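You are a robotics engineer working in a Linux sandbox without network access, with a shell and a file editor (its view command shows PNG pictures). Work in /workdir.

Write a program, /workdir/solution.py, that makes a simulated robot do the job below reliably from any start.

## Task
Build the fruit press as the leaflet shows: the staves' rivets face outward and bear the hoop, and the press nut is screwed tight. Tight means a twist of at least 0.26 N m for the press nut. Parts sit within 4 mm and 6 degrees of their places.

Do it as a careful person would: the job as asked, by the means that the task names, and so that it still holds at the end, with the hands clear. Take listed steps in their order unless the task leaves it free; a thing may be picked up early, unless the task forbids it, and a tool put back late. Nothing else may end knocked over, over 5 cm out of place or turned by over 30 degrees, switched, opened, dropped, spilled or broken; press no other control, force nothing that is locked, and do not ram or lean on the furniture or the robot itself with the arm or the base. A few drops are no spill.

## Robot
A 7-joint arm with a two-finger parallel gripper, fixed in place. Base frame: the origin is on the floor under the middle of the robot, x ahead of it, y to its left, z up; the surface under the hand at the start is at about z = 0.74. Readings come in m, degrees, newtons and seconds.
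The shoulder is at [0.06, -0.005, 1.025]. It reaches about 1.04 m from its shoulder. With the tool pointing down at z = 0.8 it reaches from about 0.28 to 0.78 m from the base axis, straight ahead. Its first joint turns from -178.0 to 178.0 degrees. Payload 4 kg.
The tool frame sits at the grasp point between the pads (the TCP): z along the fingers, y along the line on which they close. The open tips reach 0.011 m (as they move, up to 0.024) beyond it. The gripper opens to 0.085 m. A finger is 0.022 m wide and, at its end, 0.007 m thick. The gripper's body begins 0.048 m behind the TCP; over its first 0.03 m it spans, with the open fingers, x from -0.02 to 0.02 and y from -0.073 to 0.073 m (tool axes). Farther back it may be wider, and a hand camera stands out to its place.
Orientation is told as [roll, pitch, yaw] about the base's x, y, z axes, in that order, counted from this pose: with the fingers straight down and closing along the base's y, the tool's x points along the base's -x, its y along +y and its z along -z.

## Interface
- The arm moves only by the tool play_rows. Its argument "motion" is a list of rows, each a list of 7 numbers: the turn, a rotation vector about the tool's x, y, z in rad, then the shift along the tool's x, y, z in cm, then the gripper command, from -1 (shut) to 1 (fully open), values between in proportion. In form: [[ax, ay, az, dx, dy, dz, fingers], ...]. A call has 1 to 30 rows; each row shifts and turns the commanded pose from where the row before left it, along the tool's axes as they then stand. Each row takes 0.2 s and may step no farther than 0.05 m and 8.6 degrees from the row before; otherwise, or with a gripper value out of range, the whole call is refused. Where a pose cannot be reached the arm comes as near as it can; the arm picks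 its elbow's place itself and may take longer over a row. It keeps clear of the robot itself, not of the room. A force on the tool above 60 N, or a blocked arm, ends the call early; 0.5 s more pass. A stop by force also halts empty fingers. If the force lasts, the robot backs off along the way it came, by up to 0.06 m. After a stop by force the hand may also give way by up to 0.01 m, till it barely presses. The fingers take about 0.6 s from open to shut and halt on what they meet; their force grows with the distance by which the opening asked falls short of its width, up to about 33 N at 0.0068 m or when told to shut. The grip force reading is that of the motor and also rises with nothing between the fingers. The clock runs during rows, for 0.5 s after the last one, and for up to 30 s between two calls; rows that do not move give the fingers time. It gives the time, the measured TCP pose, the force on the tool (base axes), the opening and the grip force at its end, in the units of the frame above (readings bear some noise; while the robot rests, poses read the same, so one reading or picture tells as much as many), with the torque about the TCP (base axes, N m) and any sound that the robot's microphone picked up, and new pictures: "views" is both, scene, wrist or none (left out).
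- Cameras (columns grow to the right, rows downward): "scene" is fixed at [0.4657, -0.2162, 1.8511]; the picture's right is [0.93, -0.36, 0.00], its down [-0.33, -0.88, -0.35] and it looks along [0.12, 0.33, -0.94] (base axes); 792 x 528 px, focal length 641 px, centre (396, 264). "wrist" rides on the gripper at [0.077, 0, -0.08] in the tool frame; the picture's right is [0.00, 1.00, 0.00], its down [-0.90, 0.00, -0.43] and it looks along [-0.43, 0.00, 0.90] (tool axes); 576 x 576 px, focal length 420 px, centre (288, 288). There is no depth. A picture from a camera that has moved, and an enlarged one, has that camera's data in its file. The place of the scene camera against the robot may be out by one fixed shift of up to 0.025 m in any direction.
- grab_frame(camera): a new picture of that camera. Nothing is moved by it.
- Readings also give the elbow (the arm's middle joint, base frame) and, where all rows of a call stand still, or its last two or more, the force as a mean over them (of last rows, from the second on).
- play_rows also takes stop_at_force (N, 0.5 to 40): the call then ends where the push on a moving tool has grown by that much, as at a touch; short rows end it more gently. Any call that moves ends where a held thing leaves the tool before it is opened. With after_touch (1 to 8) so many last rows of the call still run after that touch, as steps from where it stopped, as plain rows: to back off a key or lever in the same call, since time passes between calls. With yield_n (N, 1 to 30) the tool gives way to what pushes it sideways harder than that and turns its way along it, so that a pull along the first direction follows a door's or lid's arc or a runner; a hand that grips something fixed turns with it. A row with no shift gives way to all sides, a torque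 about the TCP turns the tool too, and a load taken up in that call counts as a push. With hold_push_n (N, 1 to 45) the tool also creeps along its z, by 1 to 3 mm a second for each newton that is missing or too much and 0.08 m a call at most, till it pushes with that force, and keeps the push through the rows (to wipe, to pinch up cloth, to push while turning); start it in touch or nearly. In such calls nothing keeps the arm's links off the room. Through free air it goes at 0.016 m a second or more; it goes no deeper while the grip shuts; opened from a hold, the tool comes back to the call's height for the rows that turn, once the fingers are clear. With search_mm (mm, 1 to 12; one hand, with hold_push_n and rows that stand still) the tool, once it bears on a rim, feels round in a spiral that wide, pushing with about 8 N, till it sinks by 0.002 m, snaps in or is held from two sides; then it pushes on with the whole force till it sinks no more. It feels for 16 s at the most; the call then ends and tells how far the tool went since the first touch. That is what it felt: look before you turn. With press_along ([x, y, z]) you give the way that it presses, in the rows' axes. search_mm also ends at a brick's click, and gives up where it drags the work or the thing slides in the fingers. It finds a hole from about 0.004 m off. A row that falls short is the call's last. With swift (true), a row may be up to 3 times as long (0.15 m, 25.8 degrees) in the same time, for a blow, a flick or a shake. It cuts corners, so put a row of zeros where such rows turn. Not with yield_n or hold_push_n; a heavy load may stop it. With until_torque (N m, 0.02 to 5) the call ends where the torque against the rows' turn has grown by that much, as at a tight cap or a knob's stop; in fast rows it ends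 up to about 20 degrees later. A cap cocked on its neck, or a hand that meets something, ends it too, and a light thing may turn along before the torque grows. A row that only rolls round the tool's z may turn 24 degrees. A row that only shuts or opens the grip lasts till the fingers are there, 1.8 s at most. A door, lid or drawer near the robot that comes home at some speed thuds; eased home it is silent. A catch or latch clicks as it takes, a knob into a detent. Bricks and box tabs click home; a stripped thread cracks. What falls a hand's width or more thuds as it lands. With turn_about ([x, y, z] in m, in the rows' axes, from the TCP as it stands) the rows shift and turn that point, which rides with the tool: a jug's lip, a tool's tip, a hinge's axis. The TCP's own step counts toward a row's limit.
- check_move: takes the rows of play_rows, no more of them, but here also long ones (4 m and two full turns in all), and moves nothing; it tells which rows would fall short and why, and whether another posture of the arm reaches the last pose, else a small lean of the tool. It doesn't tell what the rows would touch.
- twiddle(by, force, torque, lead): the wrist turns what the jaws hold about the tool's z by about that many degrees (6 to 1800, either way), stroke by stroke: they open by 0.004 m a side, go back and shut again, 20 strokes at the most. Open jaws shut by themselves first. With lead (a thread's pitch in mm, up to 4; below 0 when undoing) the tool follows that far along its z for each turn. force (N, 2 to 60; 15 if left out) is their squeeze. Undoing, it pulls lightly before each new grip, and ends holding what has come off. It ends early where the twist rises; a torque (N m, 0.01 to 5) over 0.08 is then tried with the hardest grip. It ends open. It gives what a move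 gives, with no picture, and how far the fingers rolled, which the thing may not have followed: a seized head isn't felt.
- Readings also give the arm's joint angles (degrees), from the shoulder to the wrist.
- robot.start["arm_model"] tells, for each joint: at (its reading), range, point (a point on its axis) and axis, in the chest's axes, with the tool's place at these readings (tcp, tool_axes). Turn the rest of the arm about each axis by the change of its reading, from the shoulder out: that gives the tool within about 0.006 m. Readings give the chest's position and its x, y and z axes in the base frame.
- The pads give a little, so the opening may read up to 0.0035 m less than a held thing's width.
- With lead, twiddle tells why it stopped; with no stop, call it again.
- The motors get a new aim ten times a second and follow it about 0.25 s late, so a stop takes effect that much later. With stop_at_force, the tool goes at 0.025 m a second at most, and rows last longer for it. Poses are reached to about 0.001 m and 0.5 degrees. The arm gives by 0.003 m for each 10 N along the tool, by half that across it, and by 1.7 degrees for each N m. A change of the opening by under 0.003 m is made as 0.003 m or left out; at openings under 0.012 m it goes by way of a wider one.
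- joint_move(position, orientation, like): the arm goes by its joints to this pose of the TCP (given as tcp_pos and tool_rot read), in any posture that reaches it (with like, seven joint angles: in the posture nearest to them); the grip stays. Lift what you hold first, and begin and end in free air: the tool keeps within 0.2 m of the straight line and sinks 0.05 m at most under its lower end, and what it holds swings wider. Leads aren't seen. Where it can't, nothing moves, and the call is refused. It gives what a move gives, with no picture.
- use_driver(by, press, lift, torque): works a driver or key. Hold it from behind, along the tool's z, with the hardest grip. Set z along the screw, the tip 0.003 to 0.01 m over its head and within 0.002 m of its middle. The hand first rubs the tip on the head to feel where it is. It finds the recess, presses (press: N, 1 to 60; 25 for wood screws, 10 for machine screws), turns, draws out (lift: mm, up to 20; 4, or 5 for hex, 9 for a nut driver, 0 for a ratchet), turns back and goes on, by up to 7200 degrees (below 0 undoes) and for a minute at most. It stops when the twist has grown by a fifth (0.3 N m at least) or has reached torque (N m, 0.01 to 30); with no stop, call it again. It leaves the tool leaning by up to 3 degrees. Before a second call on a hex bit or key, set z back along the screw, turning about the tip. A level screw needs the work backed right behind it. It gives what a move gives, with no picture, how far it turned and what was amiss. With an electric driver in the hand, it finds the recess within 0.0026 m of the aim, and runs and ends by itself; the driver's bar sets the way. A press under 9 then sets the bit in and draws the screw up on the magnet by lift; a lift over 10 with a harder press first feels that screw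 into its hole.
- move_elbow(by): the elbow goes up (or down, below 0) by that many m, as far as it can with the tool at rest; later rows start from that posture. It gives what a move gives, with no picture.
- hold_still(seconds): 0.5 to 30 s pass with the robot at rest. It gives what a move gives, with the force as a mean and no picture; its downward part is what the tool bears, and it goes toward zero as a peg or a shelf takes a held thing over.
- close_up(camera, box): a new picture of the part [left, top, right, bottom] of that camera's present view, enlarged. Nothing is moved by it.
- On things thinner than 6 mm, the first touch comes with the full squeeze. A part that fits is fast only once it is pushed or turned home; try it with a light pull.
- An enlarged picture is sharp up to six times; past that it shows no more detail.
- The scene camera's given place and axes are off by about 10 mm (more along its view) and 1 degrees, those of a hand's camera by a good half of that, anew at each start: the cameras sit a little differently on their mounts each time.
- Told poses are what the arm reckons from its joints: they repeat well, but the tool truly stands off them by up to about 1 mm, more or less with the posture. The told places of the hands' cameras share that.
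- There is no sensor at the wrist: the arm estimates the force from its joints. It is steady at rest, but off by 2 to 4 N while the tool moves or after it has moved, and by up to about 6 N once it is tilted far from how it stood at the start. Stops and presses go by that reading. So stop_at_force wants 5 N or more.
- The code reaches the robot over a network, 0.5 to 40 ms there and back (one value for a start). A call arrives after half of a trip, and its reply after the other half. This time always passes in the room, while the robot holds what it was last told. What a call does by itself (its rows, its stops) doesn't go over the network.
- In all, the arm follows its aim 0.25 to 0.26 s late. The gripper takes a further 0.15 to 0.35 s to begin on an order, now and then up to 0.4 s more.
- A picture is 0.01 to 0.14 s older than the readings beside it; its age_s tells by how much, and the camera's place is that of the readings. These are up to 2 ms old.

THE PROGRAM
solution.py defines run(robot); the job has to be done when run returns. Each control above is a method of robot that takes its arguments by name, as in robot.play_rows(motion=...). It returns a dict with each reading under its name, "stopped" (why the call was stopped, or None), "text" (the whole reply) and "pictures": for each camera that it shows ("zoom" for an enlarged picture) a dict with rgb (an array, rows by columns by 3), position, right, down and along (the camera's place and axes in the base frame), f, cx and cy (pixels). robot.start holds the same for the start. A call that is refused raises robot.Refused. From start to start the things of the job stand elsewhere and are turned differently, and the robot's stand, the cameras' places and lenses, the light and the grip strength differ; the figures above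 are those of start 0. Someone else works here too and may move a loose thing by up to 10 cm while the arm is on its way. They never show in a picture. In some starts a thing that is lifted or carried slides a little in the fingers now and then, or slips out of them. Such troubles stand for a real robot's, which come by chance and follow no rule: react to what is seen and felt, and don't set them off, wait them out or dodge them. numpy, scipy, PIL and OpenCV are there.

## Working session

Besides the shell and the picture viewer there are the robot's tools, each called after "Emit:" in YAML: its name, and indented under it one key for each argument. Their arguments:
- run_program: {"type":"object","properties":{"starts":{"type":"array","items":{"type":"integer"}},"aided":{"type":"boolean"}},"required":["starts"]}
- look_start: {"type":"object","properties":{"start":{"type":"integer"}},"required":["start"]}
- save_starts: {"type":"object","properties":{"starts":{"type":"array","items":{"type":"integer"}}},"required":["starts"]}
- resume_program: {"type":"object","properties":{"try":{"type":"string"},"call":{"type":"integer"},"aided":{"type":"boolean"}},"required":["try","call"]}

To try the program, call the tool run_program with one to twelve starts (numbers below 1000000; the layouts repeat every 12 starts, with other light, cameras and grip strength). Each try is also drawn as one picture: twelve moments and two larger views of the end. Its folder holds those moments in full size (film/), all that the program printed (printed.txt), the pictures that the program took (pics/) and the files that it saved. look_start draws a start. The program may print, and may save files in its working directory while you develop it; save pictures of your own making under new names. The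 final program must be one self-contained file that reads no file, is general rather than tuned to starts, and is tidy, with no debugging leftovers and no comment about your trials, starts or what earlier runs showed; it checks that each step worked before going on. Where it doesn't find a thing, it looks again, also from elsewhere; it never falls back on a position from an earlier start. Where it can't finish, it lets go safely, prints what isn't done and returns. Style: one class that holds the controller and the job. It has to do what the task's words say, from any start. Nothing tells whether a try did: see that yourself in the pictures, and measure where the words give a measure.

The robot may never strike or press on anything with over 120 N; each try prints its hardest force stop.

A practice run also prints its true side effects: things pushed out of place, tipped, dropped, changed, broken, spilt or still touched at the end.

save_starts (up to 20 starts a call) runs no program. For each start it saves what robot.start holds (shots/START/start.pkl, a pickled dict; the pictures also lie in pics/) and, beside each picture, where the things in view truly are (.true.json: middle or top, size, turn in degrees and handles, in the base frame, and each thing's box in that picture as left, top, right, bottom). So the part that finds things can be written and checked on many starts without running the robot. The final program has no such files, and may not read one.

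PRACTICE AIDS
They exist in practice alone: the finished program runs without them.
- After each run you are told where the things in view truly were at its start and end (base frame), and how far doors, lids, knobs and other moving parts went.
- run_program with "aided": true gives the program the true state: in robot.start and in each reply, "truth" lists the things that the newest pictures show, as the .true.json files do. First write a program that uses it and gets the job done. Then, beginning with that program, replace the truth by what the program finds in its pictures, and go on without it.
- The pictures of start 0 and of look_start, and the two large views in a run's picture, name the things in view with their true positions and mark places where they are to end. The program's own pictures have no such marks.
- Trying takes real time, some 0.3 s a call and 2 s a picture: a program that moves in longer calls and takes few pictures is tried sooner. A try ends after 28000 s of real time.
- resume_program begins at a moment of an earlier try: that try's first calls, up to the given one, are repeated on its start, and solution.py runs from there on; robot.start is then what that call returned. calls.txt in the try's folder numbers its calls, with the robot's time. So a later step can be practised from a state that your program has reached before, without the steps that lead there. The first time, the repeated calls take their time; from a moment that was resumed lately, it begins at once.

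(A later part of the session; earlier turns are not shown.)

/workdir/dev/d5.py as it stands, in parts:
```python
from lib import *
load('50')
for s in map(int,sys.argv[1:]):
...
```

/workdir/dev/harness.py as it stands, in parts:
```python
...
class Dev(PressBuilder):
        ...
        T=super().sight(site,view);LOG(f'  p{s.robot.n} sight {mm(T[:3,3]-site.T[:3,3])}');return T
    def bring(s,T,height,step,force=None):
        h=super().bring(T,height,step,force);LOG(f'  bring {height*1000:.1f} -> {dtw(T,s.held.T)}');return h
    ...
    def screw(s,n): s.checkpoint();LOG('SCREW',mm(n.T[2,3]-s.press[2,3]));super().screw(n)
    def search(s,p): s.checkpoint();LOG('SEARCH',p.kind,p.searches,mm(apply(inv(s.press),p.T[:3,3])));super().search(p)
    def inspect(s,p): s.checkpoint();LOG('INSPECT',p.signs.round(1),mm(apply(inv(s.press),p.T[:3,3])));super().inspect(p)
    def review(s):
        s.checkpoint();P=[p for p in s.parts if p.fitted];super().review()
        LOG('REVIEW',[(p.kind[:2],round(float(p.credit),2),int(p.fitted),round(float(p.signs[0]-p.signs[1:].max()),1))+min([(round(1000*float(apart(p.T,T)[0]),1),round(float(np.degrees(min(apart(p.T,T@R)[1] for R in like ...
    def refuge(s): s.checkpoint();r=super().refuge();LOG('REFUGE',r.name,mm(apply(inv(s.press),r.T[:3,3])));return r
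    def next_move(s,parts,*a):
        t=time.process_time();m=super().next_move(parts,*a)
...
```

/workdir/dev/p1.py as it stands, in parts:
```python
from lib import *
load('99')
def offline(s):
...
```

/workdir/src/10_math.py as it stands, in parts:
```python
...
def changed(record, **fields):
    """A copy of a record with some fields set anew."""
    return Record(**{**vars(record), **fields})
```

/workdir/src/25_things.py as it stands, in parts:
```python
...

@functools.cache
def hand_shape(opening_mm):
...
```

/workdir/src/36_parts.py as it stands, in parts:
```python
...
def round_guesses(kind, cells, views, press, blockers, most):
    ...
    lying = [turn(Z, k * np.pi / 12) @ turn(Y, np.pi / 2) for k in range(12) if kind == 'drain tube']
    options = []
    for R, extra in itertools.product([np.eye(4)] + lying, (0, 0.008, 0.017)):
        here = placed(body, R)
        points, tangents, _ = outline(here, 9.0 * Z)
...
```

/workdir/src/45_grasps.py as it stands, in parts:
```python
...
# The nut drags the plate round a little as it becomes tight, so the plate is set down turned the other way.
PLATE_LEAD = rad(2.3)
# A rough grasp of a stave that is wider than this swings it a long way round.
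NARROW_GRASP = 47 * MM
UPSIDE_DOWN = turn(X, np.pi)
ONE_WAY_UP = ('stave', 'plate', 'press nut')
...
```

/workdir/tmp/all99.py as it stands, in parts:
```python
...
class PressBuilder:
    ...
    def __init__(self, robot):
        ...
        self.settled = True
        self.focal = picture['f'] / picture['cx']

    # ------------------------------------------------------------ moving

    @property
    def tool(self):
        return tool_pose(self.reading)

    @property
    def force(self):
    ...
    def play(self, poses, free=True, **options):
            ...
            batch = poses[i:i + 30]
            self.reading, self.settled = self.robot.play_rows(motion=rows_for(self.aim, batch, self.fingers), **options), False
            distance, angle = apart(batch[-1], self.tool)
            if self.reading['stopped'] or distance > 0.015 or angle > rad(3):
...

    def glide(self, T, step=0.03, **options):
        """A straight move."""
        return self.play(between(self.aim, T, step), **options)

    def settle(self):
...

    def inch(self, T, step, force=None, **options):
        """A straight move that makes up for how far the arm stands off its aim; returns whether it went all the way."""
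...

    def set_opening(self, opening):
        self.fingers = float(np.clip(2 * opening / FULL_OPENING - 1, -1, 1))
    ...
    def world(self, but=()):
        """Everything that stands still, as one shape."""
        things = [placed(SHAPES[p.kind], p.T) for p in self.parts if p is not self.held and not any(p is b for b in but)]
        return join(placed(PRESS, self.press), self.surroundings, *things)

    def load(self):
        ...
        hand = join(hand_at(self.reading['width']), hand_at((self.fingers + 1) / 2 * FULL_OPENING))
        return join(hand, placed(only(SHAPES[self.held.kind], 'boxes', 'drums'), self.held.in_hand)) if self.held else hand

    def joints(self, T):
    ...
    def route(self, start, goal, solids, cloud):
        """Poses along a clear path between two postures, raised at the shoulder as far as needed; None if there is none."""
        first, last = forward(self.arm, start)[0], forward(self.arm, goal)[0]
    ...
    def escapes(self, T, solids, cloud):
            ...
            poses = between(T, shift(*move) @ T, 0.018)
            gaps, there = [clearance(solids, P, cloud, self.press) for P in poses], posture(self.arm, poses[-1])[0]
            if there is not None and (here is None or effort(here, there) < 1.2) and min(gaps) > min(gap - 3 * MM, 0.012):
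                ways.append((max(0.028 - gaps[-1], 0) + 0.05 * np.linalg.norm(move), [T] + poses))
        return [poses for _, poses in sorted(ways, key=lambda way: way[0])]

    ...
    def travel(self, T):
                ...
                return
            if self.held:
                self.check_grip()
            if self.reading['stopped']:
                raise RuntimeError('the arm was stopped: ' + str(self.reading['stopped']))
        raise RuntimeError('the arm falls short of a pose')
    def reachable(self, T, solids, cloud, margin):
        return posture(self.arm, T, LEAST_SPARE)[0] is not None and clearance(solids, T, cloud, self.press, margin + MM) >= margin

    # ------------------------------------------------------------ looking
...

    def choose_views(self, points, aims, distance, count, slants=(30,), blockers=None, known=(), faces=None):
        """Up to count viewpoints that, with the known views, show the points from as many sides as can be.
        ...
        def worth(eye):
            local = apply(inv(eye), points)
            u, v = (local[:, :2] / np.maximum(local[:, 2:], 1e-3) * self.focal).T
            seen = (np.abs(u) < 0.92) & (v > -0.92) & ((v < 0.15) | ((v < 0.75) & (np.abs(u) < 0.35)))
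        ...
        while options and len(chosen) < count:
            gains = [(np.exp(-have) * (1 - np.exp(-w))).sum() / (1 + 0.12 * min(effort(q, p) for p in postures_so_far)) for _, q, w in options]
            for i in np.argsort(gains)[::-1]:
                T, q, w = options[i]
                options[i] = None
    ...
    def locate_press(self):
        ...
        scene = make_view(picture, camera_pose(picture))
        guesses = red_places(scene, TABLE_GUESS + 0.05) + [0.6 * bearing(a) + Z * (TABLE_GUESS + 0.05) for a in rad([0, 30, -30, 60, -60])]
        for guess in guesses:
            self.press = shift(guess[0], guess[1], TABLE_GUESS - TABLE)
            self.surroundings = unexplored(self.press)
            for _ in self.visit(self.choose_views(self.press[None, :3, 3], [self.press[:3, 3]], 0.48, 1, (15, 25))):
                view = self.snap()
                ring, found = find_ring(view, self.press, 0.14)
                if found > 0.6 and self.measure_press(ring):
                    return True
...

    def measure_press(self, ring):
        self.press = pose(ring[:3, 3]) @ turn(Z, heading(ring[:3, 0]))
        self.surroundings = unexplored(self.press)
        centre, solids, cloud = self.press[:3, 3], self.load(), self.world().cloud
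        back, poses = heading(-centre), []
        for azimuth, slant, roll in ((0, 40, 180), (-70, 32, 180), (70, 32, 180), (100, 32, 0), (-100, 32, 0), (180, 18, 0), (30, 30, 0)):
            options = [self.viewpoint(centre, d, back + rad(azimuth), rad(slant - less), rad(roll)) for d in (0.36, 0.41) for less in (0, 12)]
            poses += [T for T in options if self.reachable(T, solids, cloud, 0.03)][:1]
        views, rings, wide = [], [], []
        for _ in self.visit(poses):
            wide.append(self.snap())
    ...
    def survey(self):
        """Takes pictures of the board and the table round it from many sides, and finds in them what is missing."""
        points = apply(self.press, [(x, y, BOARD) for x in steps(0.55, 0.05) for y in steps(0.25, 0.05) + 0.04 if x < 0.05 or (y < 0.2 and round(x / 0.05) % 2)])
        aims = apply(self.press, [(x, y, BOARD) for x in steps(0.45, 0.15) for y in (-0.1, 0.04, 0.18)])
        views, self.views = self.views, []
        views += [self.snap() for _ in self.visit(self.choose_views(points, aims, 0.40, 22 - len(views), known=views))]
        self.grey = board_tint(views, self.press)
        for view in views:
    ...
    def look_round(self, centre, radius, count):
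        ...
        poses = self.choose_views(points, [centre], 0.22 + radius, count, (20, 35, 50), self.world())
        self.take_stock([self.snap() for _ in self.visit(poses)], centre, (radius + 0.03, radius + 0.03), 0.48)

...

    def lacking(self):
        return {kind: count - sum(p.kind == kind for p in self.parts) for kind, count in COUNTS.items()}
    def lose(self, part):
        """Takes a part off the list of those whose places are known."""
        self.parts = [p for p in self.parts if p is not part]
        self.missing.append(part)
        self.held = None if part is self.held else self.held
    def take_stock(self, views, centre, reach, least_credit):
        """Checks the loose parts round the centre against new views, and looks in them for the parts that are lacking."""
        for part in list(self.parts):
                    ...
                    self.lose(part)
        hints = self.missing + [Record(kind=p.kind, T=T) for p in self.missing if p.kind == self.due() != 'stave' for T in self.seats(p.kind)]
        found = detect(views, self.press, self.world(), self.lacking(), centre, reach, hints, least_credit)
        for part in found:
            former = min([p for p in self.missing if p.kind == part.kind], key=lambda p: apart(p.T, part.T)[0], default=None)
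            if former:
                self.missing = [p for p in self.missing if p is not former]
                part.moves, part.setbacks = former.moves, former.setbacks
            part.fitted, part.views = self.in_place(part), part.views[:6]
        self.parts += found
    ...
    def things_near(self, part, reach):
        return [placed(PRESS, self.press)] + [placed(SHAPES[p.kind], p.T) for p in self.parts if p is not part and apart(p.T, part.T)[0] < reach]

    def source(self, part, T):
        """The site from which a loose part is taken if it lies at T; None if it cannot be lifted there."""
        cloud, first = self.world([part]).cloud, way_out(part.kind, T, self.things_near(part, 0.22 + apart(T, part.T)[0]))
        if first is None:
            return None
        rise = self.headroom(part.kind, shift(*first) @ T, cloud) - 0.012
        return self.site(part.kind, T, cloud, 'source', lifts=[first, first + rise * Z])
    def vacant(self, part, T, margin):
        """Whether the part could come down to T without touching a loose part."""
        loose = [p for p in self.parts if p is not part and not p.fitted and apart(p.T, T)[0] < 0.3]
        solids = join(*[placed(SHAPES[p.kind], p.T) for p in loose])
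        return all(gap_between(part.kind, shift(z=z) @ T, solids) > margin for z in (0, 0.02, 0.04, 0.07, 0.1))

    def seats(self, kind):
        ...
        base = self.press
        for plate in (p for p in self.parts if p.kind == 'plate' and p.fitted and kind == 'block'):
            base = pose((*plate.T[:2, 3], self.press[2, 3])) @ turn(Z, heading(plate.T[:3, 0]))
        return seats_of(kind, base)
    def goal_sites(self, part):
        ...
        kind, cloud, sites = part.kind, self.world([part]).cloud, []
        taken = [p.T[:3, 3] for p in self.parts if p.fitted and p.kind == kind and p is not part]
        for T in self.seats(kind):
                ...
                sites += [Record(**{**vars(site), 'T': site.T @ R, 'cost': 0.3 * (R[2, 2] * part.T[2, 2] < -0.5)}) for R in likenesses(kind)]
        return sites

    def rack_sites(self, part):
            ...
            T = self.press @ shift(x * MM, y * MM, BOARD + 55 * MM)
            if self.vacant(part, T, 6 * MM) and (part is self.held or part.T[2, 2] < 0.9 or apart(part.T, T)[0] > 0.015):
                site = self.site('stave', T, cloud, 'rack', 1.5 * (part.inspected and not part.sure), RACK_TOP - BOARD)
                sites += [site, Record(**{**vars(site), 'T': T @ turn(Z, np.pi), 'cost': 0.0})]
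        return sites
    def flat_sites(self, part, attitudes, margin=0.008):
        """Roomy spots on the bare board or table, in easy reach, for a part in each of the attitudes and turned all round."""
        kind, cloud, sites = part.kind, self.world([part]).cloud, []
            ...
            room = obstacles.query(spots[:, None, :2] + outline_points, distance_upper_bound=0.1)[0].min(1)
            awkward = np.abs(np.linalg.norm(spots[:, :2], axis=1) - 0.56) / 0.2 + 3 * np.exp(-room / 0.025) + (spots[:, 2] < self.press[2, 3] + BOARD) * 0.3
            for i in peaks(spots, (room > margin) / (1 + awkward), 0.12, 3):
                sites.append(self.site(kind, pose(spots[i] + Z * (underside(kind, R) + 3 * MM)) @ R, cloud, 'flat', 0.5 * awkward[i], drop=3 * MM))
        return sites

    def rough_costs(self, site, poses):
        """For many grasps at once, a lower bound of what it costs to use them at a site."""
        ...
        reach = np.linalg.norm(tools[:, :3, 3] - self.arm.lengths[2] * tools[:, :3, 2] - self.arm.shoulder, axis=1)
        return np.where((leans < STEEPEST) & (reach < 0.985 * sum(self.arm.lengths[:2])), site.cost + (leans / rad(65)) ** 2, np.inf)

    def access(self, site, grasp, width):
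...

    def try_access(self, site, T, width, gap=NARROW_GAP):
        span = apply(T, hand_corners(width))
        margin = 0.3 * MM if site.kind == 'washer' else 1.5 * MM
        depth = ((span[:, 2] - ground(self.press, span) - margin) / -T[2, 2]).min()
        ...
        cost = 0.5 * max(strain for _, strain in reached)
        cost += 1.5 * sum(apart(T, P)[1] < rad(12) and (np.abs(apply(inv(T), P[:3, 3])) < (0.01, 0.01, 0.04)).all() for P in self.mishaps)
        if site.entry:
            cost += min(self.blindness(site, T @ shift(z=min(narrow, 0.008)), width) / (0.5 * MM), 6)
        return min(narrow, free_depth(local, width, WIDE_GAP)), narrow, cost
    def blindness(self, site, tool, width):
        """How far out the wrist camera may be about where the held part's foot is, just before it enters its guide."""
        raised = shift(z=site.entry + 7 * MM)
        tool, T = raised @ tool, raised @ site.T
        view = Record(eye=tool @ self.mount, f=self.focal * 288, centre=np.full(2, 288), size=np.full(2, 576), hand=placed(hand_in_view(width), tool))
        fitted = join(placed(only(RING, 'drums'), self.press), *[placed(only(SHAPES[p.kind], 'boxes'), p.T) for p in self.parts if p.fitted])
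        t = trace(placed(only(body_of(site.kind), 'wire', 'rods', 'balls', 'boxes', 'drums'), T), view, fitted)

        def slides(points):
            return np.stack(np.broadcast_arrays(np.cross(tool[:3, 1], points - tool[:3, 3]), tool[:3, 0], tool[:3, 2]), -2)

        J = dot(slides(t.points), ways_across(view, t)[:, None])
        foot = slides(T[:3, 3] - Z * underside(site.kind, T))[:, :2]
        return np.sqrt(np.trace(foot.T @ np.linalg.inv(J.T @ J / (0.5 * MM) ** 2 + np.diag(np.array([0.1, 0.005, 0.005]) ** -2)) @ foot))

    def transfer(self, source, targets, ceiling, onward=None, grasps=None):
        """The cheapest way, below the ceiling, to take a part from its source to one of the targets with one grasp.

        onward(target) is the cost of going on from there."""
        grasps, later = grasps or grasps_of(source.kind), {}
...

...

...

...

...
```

```bash
cd /workdir; cat > tmp/e3.py <<'EOT'
import sys;sys.path.insert(0,'/workdir/dev')
from ed import *
# 50
sub('50','''    @property
    def force(self):
        return np.array(self.reading['wrist_force'])

''','')
sub('50','''            self.reading, self.settled = self.robot.play_rows(motion=rows_for(self.aim, batch, self.fingers), **options), False
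''','''            self.reading = self.robot.play_rows(motion=rows_for(self.aim, batch, self.fingers), **options)
            self.settled = False
''')
sub('50','''    def glide(self, T, step=0.03, **options):
        """A straight move."""
        return self.play(between(self.aim, T, step), **options)
''','''    def glide(self, T):
        """A straight move through free air."""
        return self.play(between(self.aim, T, 0.03))
''')
cut('50','    def inch(self','    def set_opening','''    def inch(self, T, step, force=None):
        """A straight move that makes up for how far the arm stands off its aim; returns whether it went all the way."""
        poses = between(self.aim, nudged(T, twist_between(self.tool, self.aim)), step)
        return self.play(poses, free=False, **({'stop_at_force': force} if force else {}))

''')
sub('50','''        things = [placed(SHAPES[p.kind], p.T) for p in self.parts if p is not self.held and not any(p is b for b in but)]
        return join(placed(PRESS, self.press), self.surroundings, *things)
''','''        return join(placed(PRESS, self.press), self.surroundings, shapes_of(without(self.parts, [self.held, *but])))
''')
sub('50','''        return join(hand, placed(only(SHAPES[self.held.kind], 'boxes', 'drums'), self.held.in_hand)) if self.held else hand
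''','''        if self.held:
            return join(hand, placed(only(SHAPES[self.held.kind], 'boxes', 'drums'), self.held.in_hand))
        return hand
''')
sub('50','''"""Poses along a clear path between two postures, raised at the shoulder as far as needed; None if there is none."""''','''"""Poses along a clear path between two postures, raised at the shoulder as far as needed; or None."""''')
sub('50','''            gaps, there = [clearance(solids, P, cloud, self.press) for P in poses], posture(self.arm, poses[-1])[0]
            if there is not None and (here is None or effort(here, there) < 1.2) and min(gaps) > min(gap - 3 * MM, 0.012):
''','''            gaps, there = [clearance(solids, P, cloud, self.press) for P in poses], posture(self.arm, poses[-1])[0]
            handy = there is not None and (here is None or effort(here, there) < 1.2)
            if handy and min(gaps) > min(gap - 3 * MM, 0.012):
''')
sub('50','''        return posture(self.arm, T, LEAST_SPARE)[0] is not None and clearance(solids, T, cloud, self.press, margin + MM) >= margin
''','''        in_reach = posture(self.arm, T, LEAST_SPARE)[0] is not None
        return in_reach and clearance(solids, T, cloud, self.press, margin + MM) >= margin
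''')
sub('50','''        options = []
        for aim, azimuth, slant, roll in itertools.product(aims, np.arange(10) * np.pi / 5, slants, np.arange(4) * np.pi / 2):
''','''        options, azimuths, rolls = [], np.arange(10) * np.pi / 5, np.arange(4) * np.pi / 2
        for aim, azimuth, slant, roll in itertools.product(aims, azimuths, slants, rolls):
''')
sub('50','''            gains = [(np.exp(-have) * (1 - np.exp(-w))).sum() / (1 + 0.12 * min(effort(q, p) for p in postures_so_far)) for _, q, w in options]
''','''            gains = [(np.exp(-have) * (1 - np.exp(-w))).sum() / (1 + 0.12 * min(effort(q, p) for p in postures_so_far))
                     for _, q, w in options]
''')
sub('50','''        guesses = red_places(scene, TABLE_GUESS + 0.05) + [0.6 * bearing(a) + Z * (TABLE_GUESS + 0.05) for a in rad([0, 30, -30, 60, -60])]
        for guess in guesses:
''','''        for guess in red_places(scene, TABLE_GUESS + 0.05) + [0.6 * bearing(a) for a in rad([0, 30, -30, 60, -60])]:
''')
sub('50','''            for _ in self.visit(self.choose_views(self.press[None, :3, 3], [self.press[:3, 3]], 0.48, 1, (15, 25))):
                view = self.snap()
                ring, found = find_ring(view, self.press, 0.14)
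''','''            for _ in self.visit(self.choose_views(self.press[None, :3, 3], [self.press[:3, 3]], 0.48, 1, (15, 25))):
                ring, found = find_ring(self.snap(), self.press, 0.14)
''')
sub('50','''    def measure_press(self, ring):
''','''    def measure_press(self, ring):
        """Looks at the ring from all round, fits the press and the camera's mount, and returns whether they agree."""
''')
sub('50','''        for azimuth, slant, roll in ((0, 40, 180), (-70, 32, 180), (70, 32, 180), (100, 32, 0), (-100, 32, 0), (180, 18, 0), (30, 30, 0)):
            options = [self.viewpoint(centre, d, back + rad(azimuth), rad(slant - less), rad(roll)) for d in (0.36, 0.41) for less in (0, 12)]
''','''        for azimuth, slant, roll in ((0, 40, 180), (-70, 32, 180), (70, 32, 180), (100, 32, 0), (-100, 32, 0),
                                     (180, 18, 0), (30, 30, 0)):
            options = [self.viewpoint(centre, distance, back + rad(azimuth), rad(slant - less), rad(roll))
                       for distance in (0.36, 0.41) for less in (0, 12)]
''')
sub('50','''for y in steps(0.25, 0.05) + 0.04 if x < 0.05''','''for y in steps(0.25, 0.05) + 0.04
                                    if x < 0.05''')
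sub('50','''        views += [self.snap() for _ in self.visit(self.choose_views(points, aims, 0.40, 22 - len(views), known=views))]
''','''        views += self.pictures_from(self.choose_views(points, aims, 0.40, 22 - len(views), known=views))
''')
sub('50','''        self.take_stock([self.snap() for _ in self.visit(poses)], centre,''','''        self.take_stock(self.pictures_from(poses), centre,''')
sub('50','''    def choose_views(''','''    def pictures_from(self, poses):
        return [self.snap() for _ in self.visit(poses)]

    def choose_views(''')
sub('50','''        self.parts = [p for p in self.parts if p is not part]
''','''        self.parts = without(self.parts, [part])
''')
sub('50','''"""Checks the loose parts round the centre against new views, and looks in them for the parts that are lacking."""''','''"""Checks the loose parts round the centre against new views, and looks in them for the lacking parts."""''')
sub('50','''        hints = self.missing + [Record(kind=p.kind, T=T) for p in self.missing if p.kind == self.due() != 'stave' for T in self.seats(p.kind)]
''','''        hints = self.missing + [Record(kind=p.kind, T=T) for p in self.missing if p.kind == self.due() != 'stave'
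                                for T in self.seats(p.kind)]
''')
sub('50','''            former = min([p for p in self.missing if p.kind == part.kind], key=lambda p: apart(p.T, part.T)[0], default=None)
            if former:
                self.missing = [p for p in self.missing if p is not former]
''','''            former = min([p for p in self.missing if p.kind == part.kind], key=lambda p: apart(p.T, part.T)[0],
                         default=None)
            if former:
                self.missing = without(self.missing, [former])
''')
sub('10','''    return Record(**{**vars(record), **fields})
''','''    return Record(**{**vars(record), **fields})


def without(records, unwanted):
    return [record for record in records if not any(record is other for other in unwanted)]
''')
sub('50','''    def lacking(self):''','''    def fitted(self, *kinds):
        """The parts that are in their places; only those of some kinds, if any are given."""
        return [p for p in self.parts if p.fitted and (p.kind in kinds or not kinds)]

    def loose(self):
        return [p for p in self.parts if not p.fitted]

    def lacking(self):''')
# 55
sub('55','''        return [placed(PRESS, self.press)] + [placed(SHAPES[p.kind], p.T) for p in self.parts if p is not part and apart(p.T, part.T)[0] < reach]
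''','''        near = [p for p in without(self.parts, [part]) if apart(p.T, part.T)[0] < reach]
        return [placed(PRESS, self.press)] + [shapes_of([p]) for p in near]
''')
sub('55','''        cloud, first = self.world([part]).cloud, way_out(part.kind, T, self.things_near(part, 0.22 + apart(T, part.T)[0]))
        if first is None:
            return None
''','''        first = way_out(part.kind, T, self.things_near(part, 0.22 + apart(T, part.T)[0]))
        if first is None:
            return None
        cloud = self.world([part]).cloud
''')
sub('55','''        loose = [p for p in self.parts if p is not part and not p.fitted and apart(p.T, T)[0] < 0.3]
        solids = join(*[placed(SHAPES[p.kind], p.T) for p in loose])
''','''        solids = shapes_of(p for p in without(self.loose(), [part]) if apart(p.T, T)[0] < 0.3)
''')
sub('55','''        for plate in (p for p in self.parts if p.kind == 'plate' and p.fitted and kind == 'block'):
''','''        for plate in self.fitted('plate') if kind == 'block' else []:
''')
cut('55',"        taken = [p.T[:3, 3] for p in self.parts if p.fitted","        return sites",'''        taken = [p.T[:3, 3] for p in without(self.fitted(kind), [part])]
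        drop, lead = WASHER_DROP * (kind == 'washer'), PLATE_LEAD * (kind == 'plate')
        for T in self.seats(kind):
            others = np.linalg.norm(np.reshape(taken, (-1, 3)) - T[:3, 3], axis=1)
            if others.min(initial=1) > 0.015 and self.vacant(part, T, MM):
                entry = (SEATS[kind][1] - SEATS[kind][0]) * MM + underside(kind, T) - drop
                site = self.site(kind, shift(z=drop) @ T @ turn(Z, lead), cloud, 'press', entry=entry, drop=drop)
                sites += [changed(site, T=site.T @ R, cost=0.3 * (R[2, 2] * part.T[2, 2] < -0.5))
                          for R in likenesses(kind)]
''')
sub('45','''PLATE_LEAD = rad(2.3)
''','''PLATE_LEAD = rad(2.3)
# The fingers reach below the thin washer, so it is let go a little above its seat.
WASHER_DROP = 5 * MM
''')
sub('55','''            if self.vacant(part, T, 6 * MM) and (part is self.held or part.T[2, 2] < 0.9 or apart(part.T, T)[0] > 0.015):
''','''            elsewhere = part is self.held or part.T[2, 2] < 0.9 or apart(part.T, T)[0] > 0.015
            if elsewhere and self.vacant(part, T, 6 * MM):
''')
sub('55',"Record(**{**vars(site), 'T': T @ turn(Z, np.pi), 'cost': 0.0})","changed(site, T=T @ turn(Z, np.pi), cost=0.0)")
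sub('55','''"""Roomy spots on the bare board or table, in easy reach, for a part in each of the attitudes and turned all round."""''','''"""Roomy spots in easy reach on the bare board or table, for a part in each attitude and turned all round."""''')
cut('55',"            awkward = np.abs(np.linalg.norm(spots","        return sites",'''            awkward = np.abs(np.linalg.norm(spots[:, :2], axis=1) - 0.56) / 0.2 + 3 * np.exp(-room / 0.025)
            awkward += (spots[:, 2] < self.press[2, 3] + BOARD) * 0.3
            for i in peaks(spots, (room > margin) / (1 + awkward), 0.12, 3):
                T = pose(spots[i] + Z * (underside(kind, R) + 3 * MM)) @ R
                sites.append(self.site(kind, T, cloud, 'flat', 0.5 * awkward[i], drop=3 * MM))
''')
sub('55','''        return np.where((leans < STEEPEST) & (reach < 0.985 * sum(self.arm.lengths[:2])), site.cost + (leans / rad(65)) ** 2, np.inf)
''','''        possible = (leans < STEEPEST) & (reach < 0.985 * sum(self.arm.lengths[:2]))
        return np.where(possible, site.cost + (leans / rad(65)) ** 2, np.inf)
''')
sub('55','''    def try_access(self, site, T, width, gap=NARROW_GAP):
''','''    def try_access(self, site, T, width, gap=NARROW_GAP):
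        """The same for a pose of the tool; None if the hand or the arm has no room there."""
''')
sub('55','''        cost += 1.5 * sum(apart(T, P)[1] < rad(12) and (np.abs(apply(inv(T), P[:3, 3])) < (0.01, 0.01, 0.04)).all() for P in self.mishaps)
''','''        cost += 1.5 * sum(apart(T, P)[1] < rad(12) and (np.abs(apply(inv(T), P[:3, 3])) < (0.01, 0.01, 0.04)).all()
                          for P in self.mishaps)
''')
cut('55','''        """How far out the wrist camera may be''',"    def transfer(",'''        """How far out the wrist camera may be about where the held part's foot is, just before it enters its guide."""
        raised = shift(z=site.entry + 7 * MM)
        tool, T = raised @ tool, raised @ site.T
        view = Record(eye=tool @ self.mount, **self.lens, hand=placed(hand_in_view(width), tool))
        blockers = join(placed(only(RING, 'drums'), self.press),
                        *[placed(only(SHAPES[p.kind], 'boxes'), p.T) for p in self.fitted()])
        t = trace(placed(only(body_of(site.kind), 'wire', 'rods', 'balls', 'boxes', 'drums'), T), view, blockers)

        def slides(points):
            swing = np.cross(tool[:3, 1], points - tool[:3, 3])
            return np.stack(np.broadcast_arrays(swing, tool[:3, 0], tool[:3, 2]), -2)

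        J = dot(slides(t.points), ways_across(view, t)[:, None])
        foot = slides(T[:3, 3] - Z * underside(site.kind, T))[:, :2]
        certainty = J.T @ J / (0.5 * MM) ** 2 + np.diag(np.array([0.1, 0.005, 0.005]) ** -2)
        return np.sqrt(np.trace(foot.T @ np.linalg.inv(certainty) @ foot))

''')
sub('50',"        self.focal = picture['f'] / picture['cx']\n","        self.lens = {'f': picture['f'], 'centre': np.array([picture['cx'], picture['cy']]),\n                     'size': np.array(picture['rgb'].shape[1::-1])}\n")
sub('50',"np.maximum(local[:, 2:], 1e-3) * self.focal).T","np.maximum(local[:, 2:], 1e-3) * self.lens['f'] / self.lens['centre']).T")
sub('55','''        bounds = np.array([least + self.rough_costs(source, grasps.poses) + self.rough_costs(t, grasps.poses) for t in targets]).reshape(-1, len(least))
''','''        taking = least + self.rough_costs(source, grasps.poses)
        bounds = np.array([taking + self.rough_costs(t, grasps.poses) for t in targets]).reshape(-1, len(least))
''')
sub('55','''            holds = grasps.costs[g] + np.where(DEPTHS <= wide, 0, 0.6) + np.where(DEPTHS <= min(narrow, limit), 0, np.inf)
''','''            holds = np.where(DEPTHS <= min(narrow, limit), grasps.costs[g] + 0.6 * (DEPTHS > wide), np.inf)
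''')
sub('55','''grasp=grasps.poses[g] @ shift(z=depth), width=grasps.widths[g],
                              gap=''','''grasp=grasps.poses[g] @ shift(z=depth),
                              width=grasps.widths[g], gap=''')
sub('55',"Record(**{**vars(site), 'T': shift(z=-site.drop) @ site.T, 'cost': 0.0})","changed(site, T=shift(z=-site.drop) @ site.T, cost=0.0)")
sub('55','''        flat = shift(*T[:2, 3], ground(self.press, T[:3, 3]) + underside('stave', R)) @ turn(Z, heading(T[:3, 2]) - heading(R[:3, 2])) @ R
''','''        height = ground(self.press, T[:3, 3]) + underside('stave', R)
        flat = shift(*T[:2, 3], height) @ turn(Z, heading(T[:3, 2]) - heading(R[:3, 2])) @ R
''')
sub('55','''        trees = {level: [cKDTree(cloud[cloud[:, 2] > self.press[2, 3] + level + above, :2]) for above in (3 * MM, 25 * MM)] for level in (TABLE, BOARD)}
''','''        heights = cloud[:, 2] - self.press[2, 3]
        trees = {level: [cKDTree(cloud[heights > level + above, :2]) for above in (3 * MM, 25 * MM)]
                 for level in (TABLE, BOARD)}
''')
cut('55',"        for spot, inward, way in push_lines","        @functools.cache",'''        back = inv(self.press)
        brink = min(TABLE_FRONT + 0.04, apply(back, part.T[:3, 3])[1] - 3 * MM)
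        for spot, inward, way in push_lines(part.kind, part.T):
            poses = list(itertools.islice(sliding(part.kind, part.T, spot, inward, way, things), 24))
            for count in (n for n in (2, 3, 5, 8, 12, 17, 24) if n <= len(poses)):
                after = self.at_rest(part, poses[count - 1], things)
                if apply(back, after[:3, 3])[1] > brink:
                    top = min(spot[2], apply(after @ inv(part.T), spot)[2])
                    options.append(Record(gain=crowding(part.T) - crowding(after) - 0.7 * count * PUSH_STEP,
                                          line=(*spot[:2], round(top, 3), *way),
                                          slide=way * (count * PUSH_STEP + RUN_UP), after=after))

''')
sub('55',"yield Record(**vars(push), part=part,","yield changed(push, part=part,")
sub('55','''            if site and (self.transfer(site, spots, 4.5) or self.transfer(site, spots, 4.0, grasps=rough_grasps(part.kind, push.after, NARROW_GRASP))):
''','''            if site and (self.transfer(site, spots, 4.5)
                         or self.transfer(site, spots, 4.0, grasps=rough_grasps(part.kind, push.after, NARROW_GRASP))):
''')
sub('55','''        source = self.source(part, part.T)
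        spots, onward = self.flat_sites(part, [pose(axes=part.T[:3, :3])], 0.02), self.onward(self.upright_sites(part), 4.0, 1.5)
''','''        source, spots = self.source(part, part.T), self.flat_sites(part, [pose(axes=part.T[:3, :3])], 0.02)
        onward = self.onward(self.upright_sites(part), 4.0, 1.5)
''')
sub('55',"Record(**vars(move), part=part, way='rough')","changed(move, part=part, way='rough')")
cut('55',"    def next_move(","    def refuge(",'''    def next_move(self, parts, their_turn=True):
        """The best move that brings one of the parts nearer to its place, or into it if it is their turn; or None.

        A part goes to its place, else to where it can wait upright, else to where it can lie, the easy ways first."""
        def rank(part):
            return part.setbacks // 2, not guided(part.kind, inv(self.press) @ part.T), -part.T[2, 3]

        options, finders = [], (self.goal_sites, self.upright_sites, self.lying_sites)
        for part in sorted(parts, key=rank):
            if source := self.source(part, part.T):
                options.append((part, source, [functools.cache(functools.partial(f, part)) for f in finders]))
        for ceilings, onward_ceiling in (({0: 4.0, 1: 4.5}, 4.0), ({2: 5.5}, 4.0), ({0: 8.0, 1: 8.0, 2: 9.0}, 8.0)):
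            for (part, source, sites), (stage, ceiling) in itertools.product(options, ceilings.items()):
                onward = self.onward(sites[stage - 1](), onward_ceiling) if stage else None
                move = (stage or (part.sure and their_turn)) and self.transfer(source, sites[stage](), ceiling, onward)
                if move:
                    return changed(move, part=part, way='firm')
        resorts = (lambda p: self.rough_move(p, NARROW_GRASP if p.kind == 'stave' else FULL_OPENING),
                   self.freeing_push, self.easing_push, lambda p: self.rough_move(p, FULL_OPENING))
        return next(filter(None, (resort(part) for resort in resorts for part in parts)), None)

''')
sub('55',"Record(**{**vars(s), 'T': shift(z=z) @ s.T, 'drop': s.drop + z})","changed(s, T=shift(z=z) @ s.T, drop=s.drop + z)")
# 60
cut('60','''        """Whether a part sits in one of its places''',"    def in_press(",'''        """Whether a part sits in one of its places; till it is tight, the nut's place is anywhere on the thread."""
        if part.kind == 'press nut':
            local = inv(self.press) @ part.T
            highest = TIGHT_NUT if self.tight else SEATS[part.kind][0] * MM
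            return guided(part.kind, local) and TIGHT_NUT - 4 * MM < local[2, 3] < highest + 4 * MM
        near = [T for T in self.seats(part.kind) if apart(part.T, T)[0] < 3.2 * MM]
        return part.sure and any(apart(part.T, T @ R)[1] < rad(5.3) for T in near for R in likenesses(part.kind, 120))

    def strayings(self, part):
        """Poses that a part may have taken by itself: a stave leans in its slot, the nut slips round in the fingers."""
        if part.views or abs(part.T[2, 2]) < 0.98:
            return []
        if part.kind == 'stave':
            foot, most = shift(z=-0.047 * np.sign(part.T[2, 2])), 2.6 if self.in_press(part) else 8
            return [part.T @ foot @ turn(X, angle) @ inv(foot) for angle in rad(steps(most, 1.3))]
        return [part.T @ turn(Z, angle) for angle in rad(np.arange(0, 180, 4)) if part.kind == 'press nut']

''')
sub('60','''        give = (0.05,) * 3 + (0.002,) * 3 if part.views else (0.006, 0.006, 0.02) + ((3e-4, 3e-4, 6e-4) if self.in_press(part) else (8e-4, 8e-4, 2e-4))
''','''        if part.views:
            give = (0.05,) * 3 + (0.002,) * 3
        else:
            give = (0.006, 0.006, 0.02) + ((3e-4, 3e-4, 6e-4) if self.in_press(part) else (8e-4, 8e-4, 2e-4))
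''')
sub('60','''            best = max([best] + [(credit_there - 0.04, T) for credit_there, T in map(settled, self.strayings(part))], key=lambda pair: pair[0])
''','''            rivals = [(credit_there - 0.04, T) for credit_there, T in map(settled, self.strayings(part))]
            best = max([best] + rivals, key=lambda pair: pair[0])
''')
cut('60',"        own = Record(**{**vars(view)","        needed = best[0] + 0.06",'''        own = changed(view, eye=self.mount, hand=placed(view.hand, back))
        blockers = placed(only(self.world(), 'boxes', 'drums'), back)
        s, give = placed(body_of(part.kind), inv(pivot) @ part.in_hand), (0.002, 0.012, 0.002, 0.0008, 0.0001, 0.0008)

        def settled(start, trust):
            T = fit(s, start, [own], (2, 1.2, 0.8, 0.6), blockers, give, 1e-6)[0] @ inv(pivot) @ part.in_hand
            core = apply(T, CORES[part.kind])[None]
            alike = likeness('wood', [own], core, blockers, 1)[0] if part.kind == 'stave' else 1
            return edge_credit(part.kind, T, [own], blockers, trust) * min(1, 0.3 + 0.8 * alike), T

        slides = twist_grid(ry=rad(steps(14, 2)), x=steps(0.015, 0.0015), z=steps(0.015, 0.0015))
        best = settled(pivot, 0.7)
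''')
cut('60','''        """The site's pose as the view shows it''',"    def bring(",'''        """The site's pose as the view shows it, going by the socket, slot, pegs or spindle that is to take the part."""
        held, on_pegs = self.held, (self.held.kind, site.name) == ('block', 'press')
        guides = join(placed(PRESS, self.press), shapes_of(self.fitted()))
        if on_pegs:
            guides.wire = shapes_of(self.fitted('plate', 'block')).wire
        mouth = site.T[:3, 3] + Z * (site.entry - underside(held.kind, site.T))
        guides.wire = guides.wire[np.linalg.norm(guides.wire[:, :3] - mouth, axis=1) < 0.11]
        blockers = join(placed(SHAPES[held.kind], view.tool @ held.in_hand), shapes_of(without(self.loose(), [held])))
        give = (1e-5, 1e-5, 0.01 if on_pegs else 1e-5, 0.0004, 0.0004, 0.0001)
        T, _ = fit(placed(guides, shift(*-mouth)), shift(*mouth), [view], (1.5, 1.0, 0.7), blockers, give, 1e-6)
        return T @ shift(*-mouth) @ site.T

''')
sub('60','''"""Lowers the held part into its socket or slot or onto its spindle or pegs, feeling round if it does not go in."""''','''"""Lowers the held part into its socket or slot or onto its spindle or pegs; returns whether it went home."""''')
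sub('60','''    def lift(self, source):
''','''    def lift(self, source):
        """Raises the held part clear of the site that it was taken from."""
''')
sub('60','''    def release(self):
        part, self.held = self.held, None
        self.grip(self.reading['width'] + 2 * NARROW_GAP + 2 * MM)
        self.withdraw()
        return part
''','''    def release(self):
        self.held = None
        self.grip(self.reading['width'] + 2 * NARROW_GAP + 2 * MM)
        self.withdraw()
''')
# 70
cut('70',"    def count_fitted(","    def search(",'''    def unfinished(self):
        """The kinds of parts that are not all in their places, in the leaflet's order."""
        return [kind for kind, count in COUNTS.items() if len(self.fitted(kind)) < count]

    def due(self):
        """The kind of part whose turn it is; None once all are fitted."""
        return next(iter(self.unfinished()), None)

''')
sub('70','''        place = part.T[:3, 3]
        self.look_round(np.r_[place[:2], min(place[2], ground(self.press, place) + 0.04)], 0.03 + 0.08 * part.searches, 3 + 3 * part.searches)
''','''        place = np.r_[part.T[:2, 3], min(part.T[2, 3], ground(self.press, part.T[:3, 3]) + 0.04)]
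        self.look_round(place, 0.03 + 0.08 * part.searches, 3 + 3 * part.searches)
''')
cut('70',"        others = [(np.linalg.norm(spots","    def review(",'''
        def far(part):
            return np.linalg.norm(spots - part.T[:3, 3], axis=1).min()

        others = sorted((p for p in without(self.loose(), parts) if p.moves < 3 and far(p) < 0.16), key=far)
        return next(filter(None, (self.next_move([p], False) for p in others)), None)

''')
sub('70','''        fitted = [p for p in self.parts if p.fitted]
        staves = np.array([p.T for p in fitted if p.kind == 'stave'])
''','''        staves = np.array([p.T for p in self.fitted('stave')])
''')
sub('70','''        views = [self.snap() for _ in self.visit(poses)]
        self.reviewed = True
        for part in fitted:
''','''        views = self.pictures_from(poses)
        self.reviewed = True
        for part in self.fitted():
''')
sub('70','''"""Does the next thing that brings the job on; returns False if there is nothing more to do, or nothing that could."""''','''"""Does the next thing that brings the job on; returns False if it is done or nothing more can be done."""''')
sub('70',"loose = [p for p in self.parts if p.kind == kind and not p.fitted]","loose = [p for p in self.loose() if p.kind == kind]")
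sub('70',"self.screw(next(p for p in self.parts if p.kind == 'press nut'))","self.screw(self.fitted('press nut')[0])")
sub('70','''        undone = [f'{kind} not in place' for kind, count in COUNTS.items() if self.count_fitted(kind) < count]
        undone += ['press nut not tight'] * (not self.tight)
''','''        undone = [f'{kind} not in place' for kind in self.unfinished()] + ['press nut not tight'] * (not self.tight)
''')
EOT
python3 tmp/e3.py; awk 'length>120{print substr(FILENAME,5,2)":"FNR": "$0}' src/*.py; grep -n 'self.force\|\.glide(\|focal\|count_fitted\|vars(' src/*.py; grep -n 'focal\|count_fitted' dev/harness.py dev/p1.py dev/mc.py
sed -i '1a def lean(v): return np.arccos(np.clip(v[2],-1,1))' dev/harness.py; sed -i "s/^load('99')$/load('99')\ndef lean(v): return np.arccos(np.clip(v[2],-1,1))/" dev/p1.py
```

```text
src/10_math.py:87:    return Record(**{**vars(record), **fields})
src/60_act.py:90:        self.glide(self.aim @ shift(z=0.02 - STANDOFF))
```

```bash
cd /workdir; python3 dev/build.py 99; cd dev; sh both.sh p1.py > ../tmp/p1_after.txt 2>&1; diff <(sed 's/ [0-9]*s\b//g' ../tmp/p1_before.txt) <(sed 's/ [0-9]*s\b//g' ../tmp/p1_after.txt)
```

```text
(no output)
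```

```bash
cd /workdir/dev; sed -i "s/^load('50')/load('99')\ndef lean(v): return np.arccos(np.clip(v[2],-1,1))/; /pickle.dump/d" d5.py; export OMP_NUM_THREADS=1 OPENBLAS_NUM_THREADS=1; (python3 d5.py 0 3 > ../tmp/o1 2>&1 & python3 d5.py 6 11 > ../tmp/o2 2>&1; wait); cat ../tmp/o1 ../tmp/o2
```

```text
0 48s 18 th!!4 0.63 0.62?!!2/18 0.61? 0.64? dr!!3 0.60? 0.59? wa!!3 0.58?!!3/0 0.56? 0.55? ho!!3 0.52?!!2/16
3 46s 18 0.70 0.67? 0.65? 0.63? 0.63 0.63? 0.62? 0.62? 0.56?!!2/26 0.56?
6 43s 18 0.72? 0.71? 0.70? 0.67? 0.66? 0.64? 0.62? 0.56? 0.56 0.52?
11 45s 18 0.73? 0.71? 0.66 0.64 0.63? 0.63? 0.60? 0.55? 0.52? 0.63
```

```bash
cd /workdir; rm -rf tmp/src_bak7; cp -r src tmp/src_bak7; rm -rf runs/024_*/ck; python3 dev/build.py 99 dev/harness.py dev/t2.py
```

```text
(no output)
```

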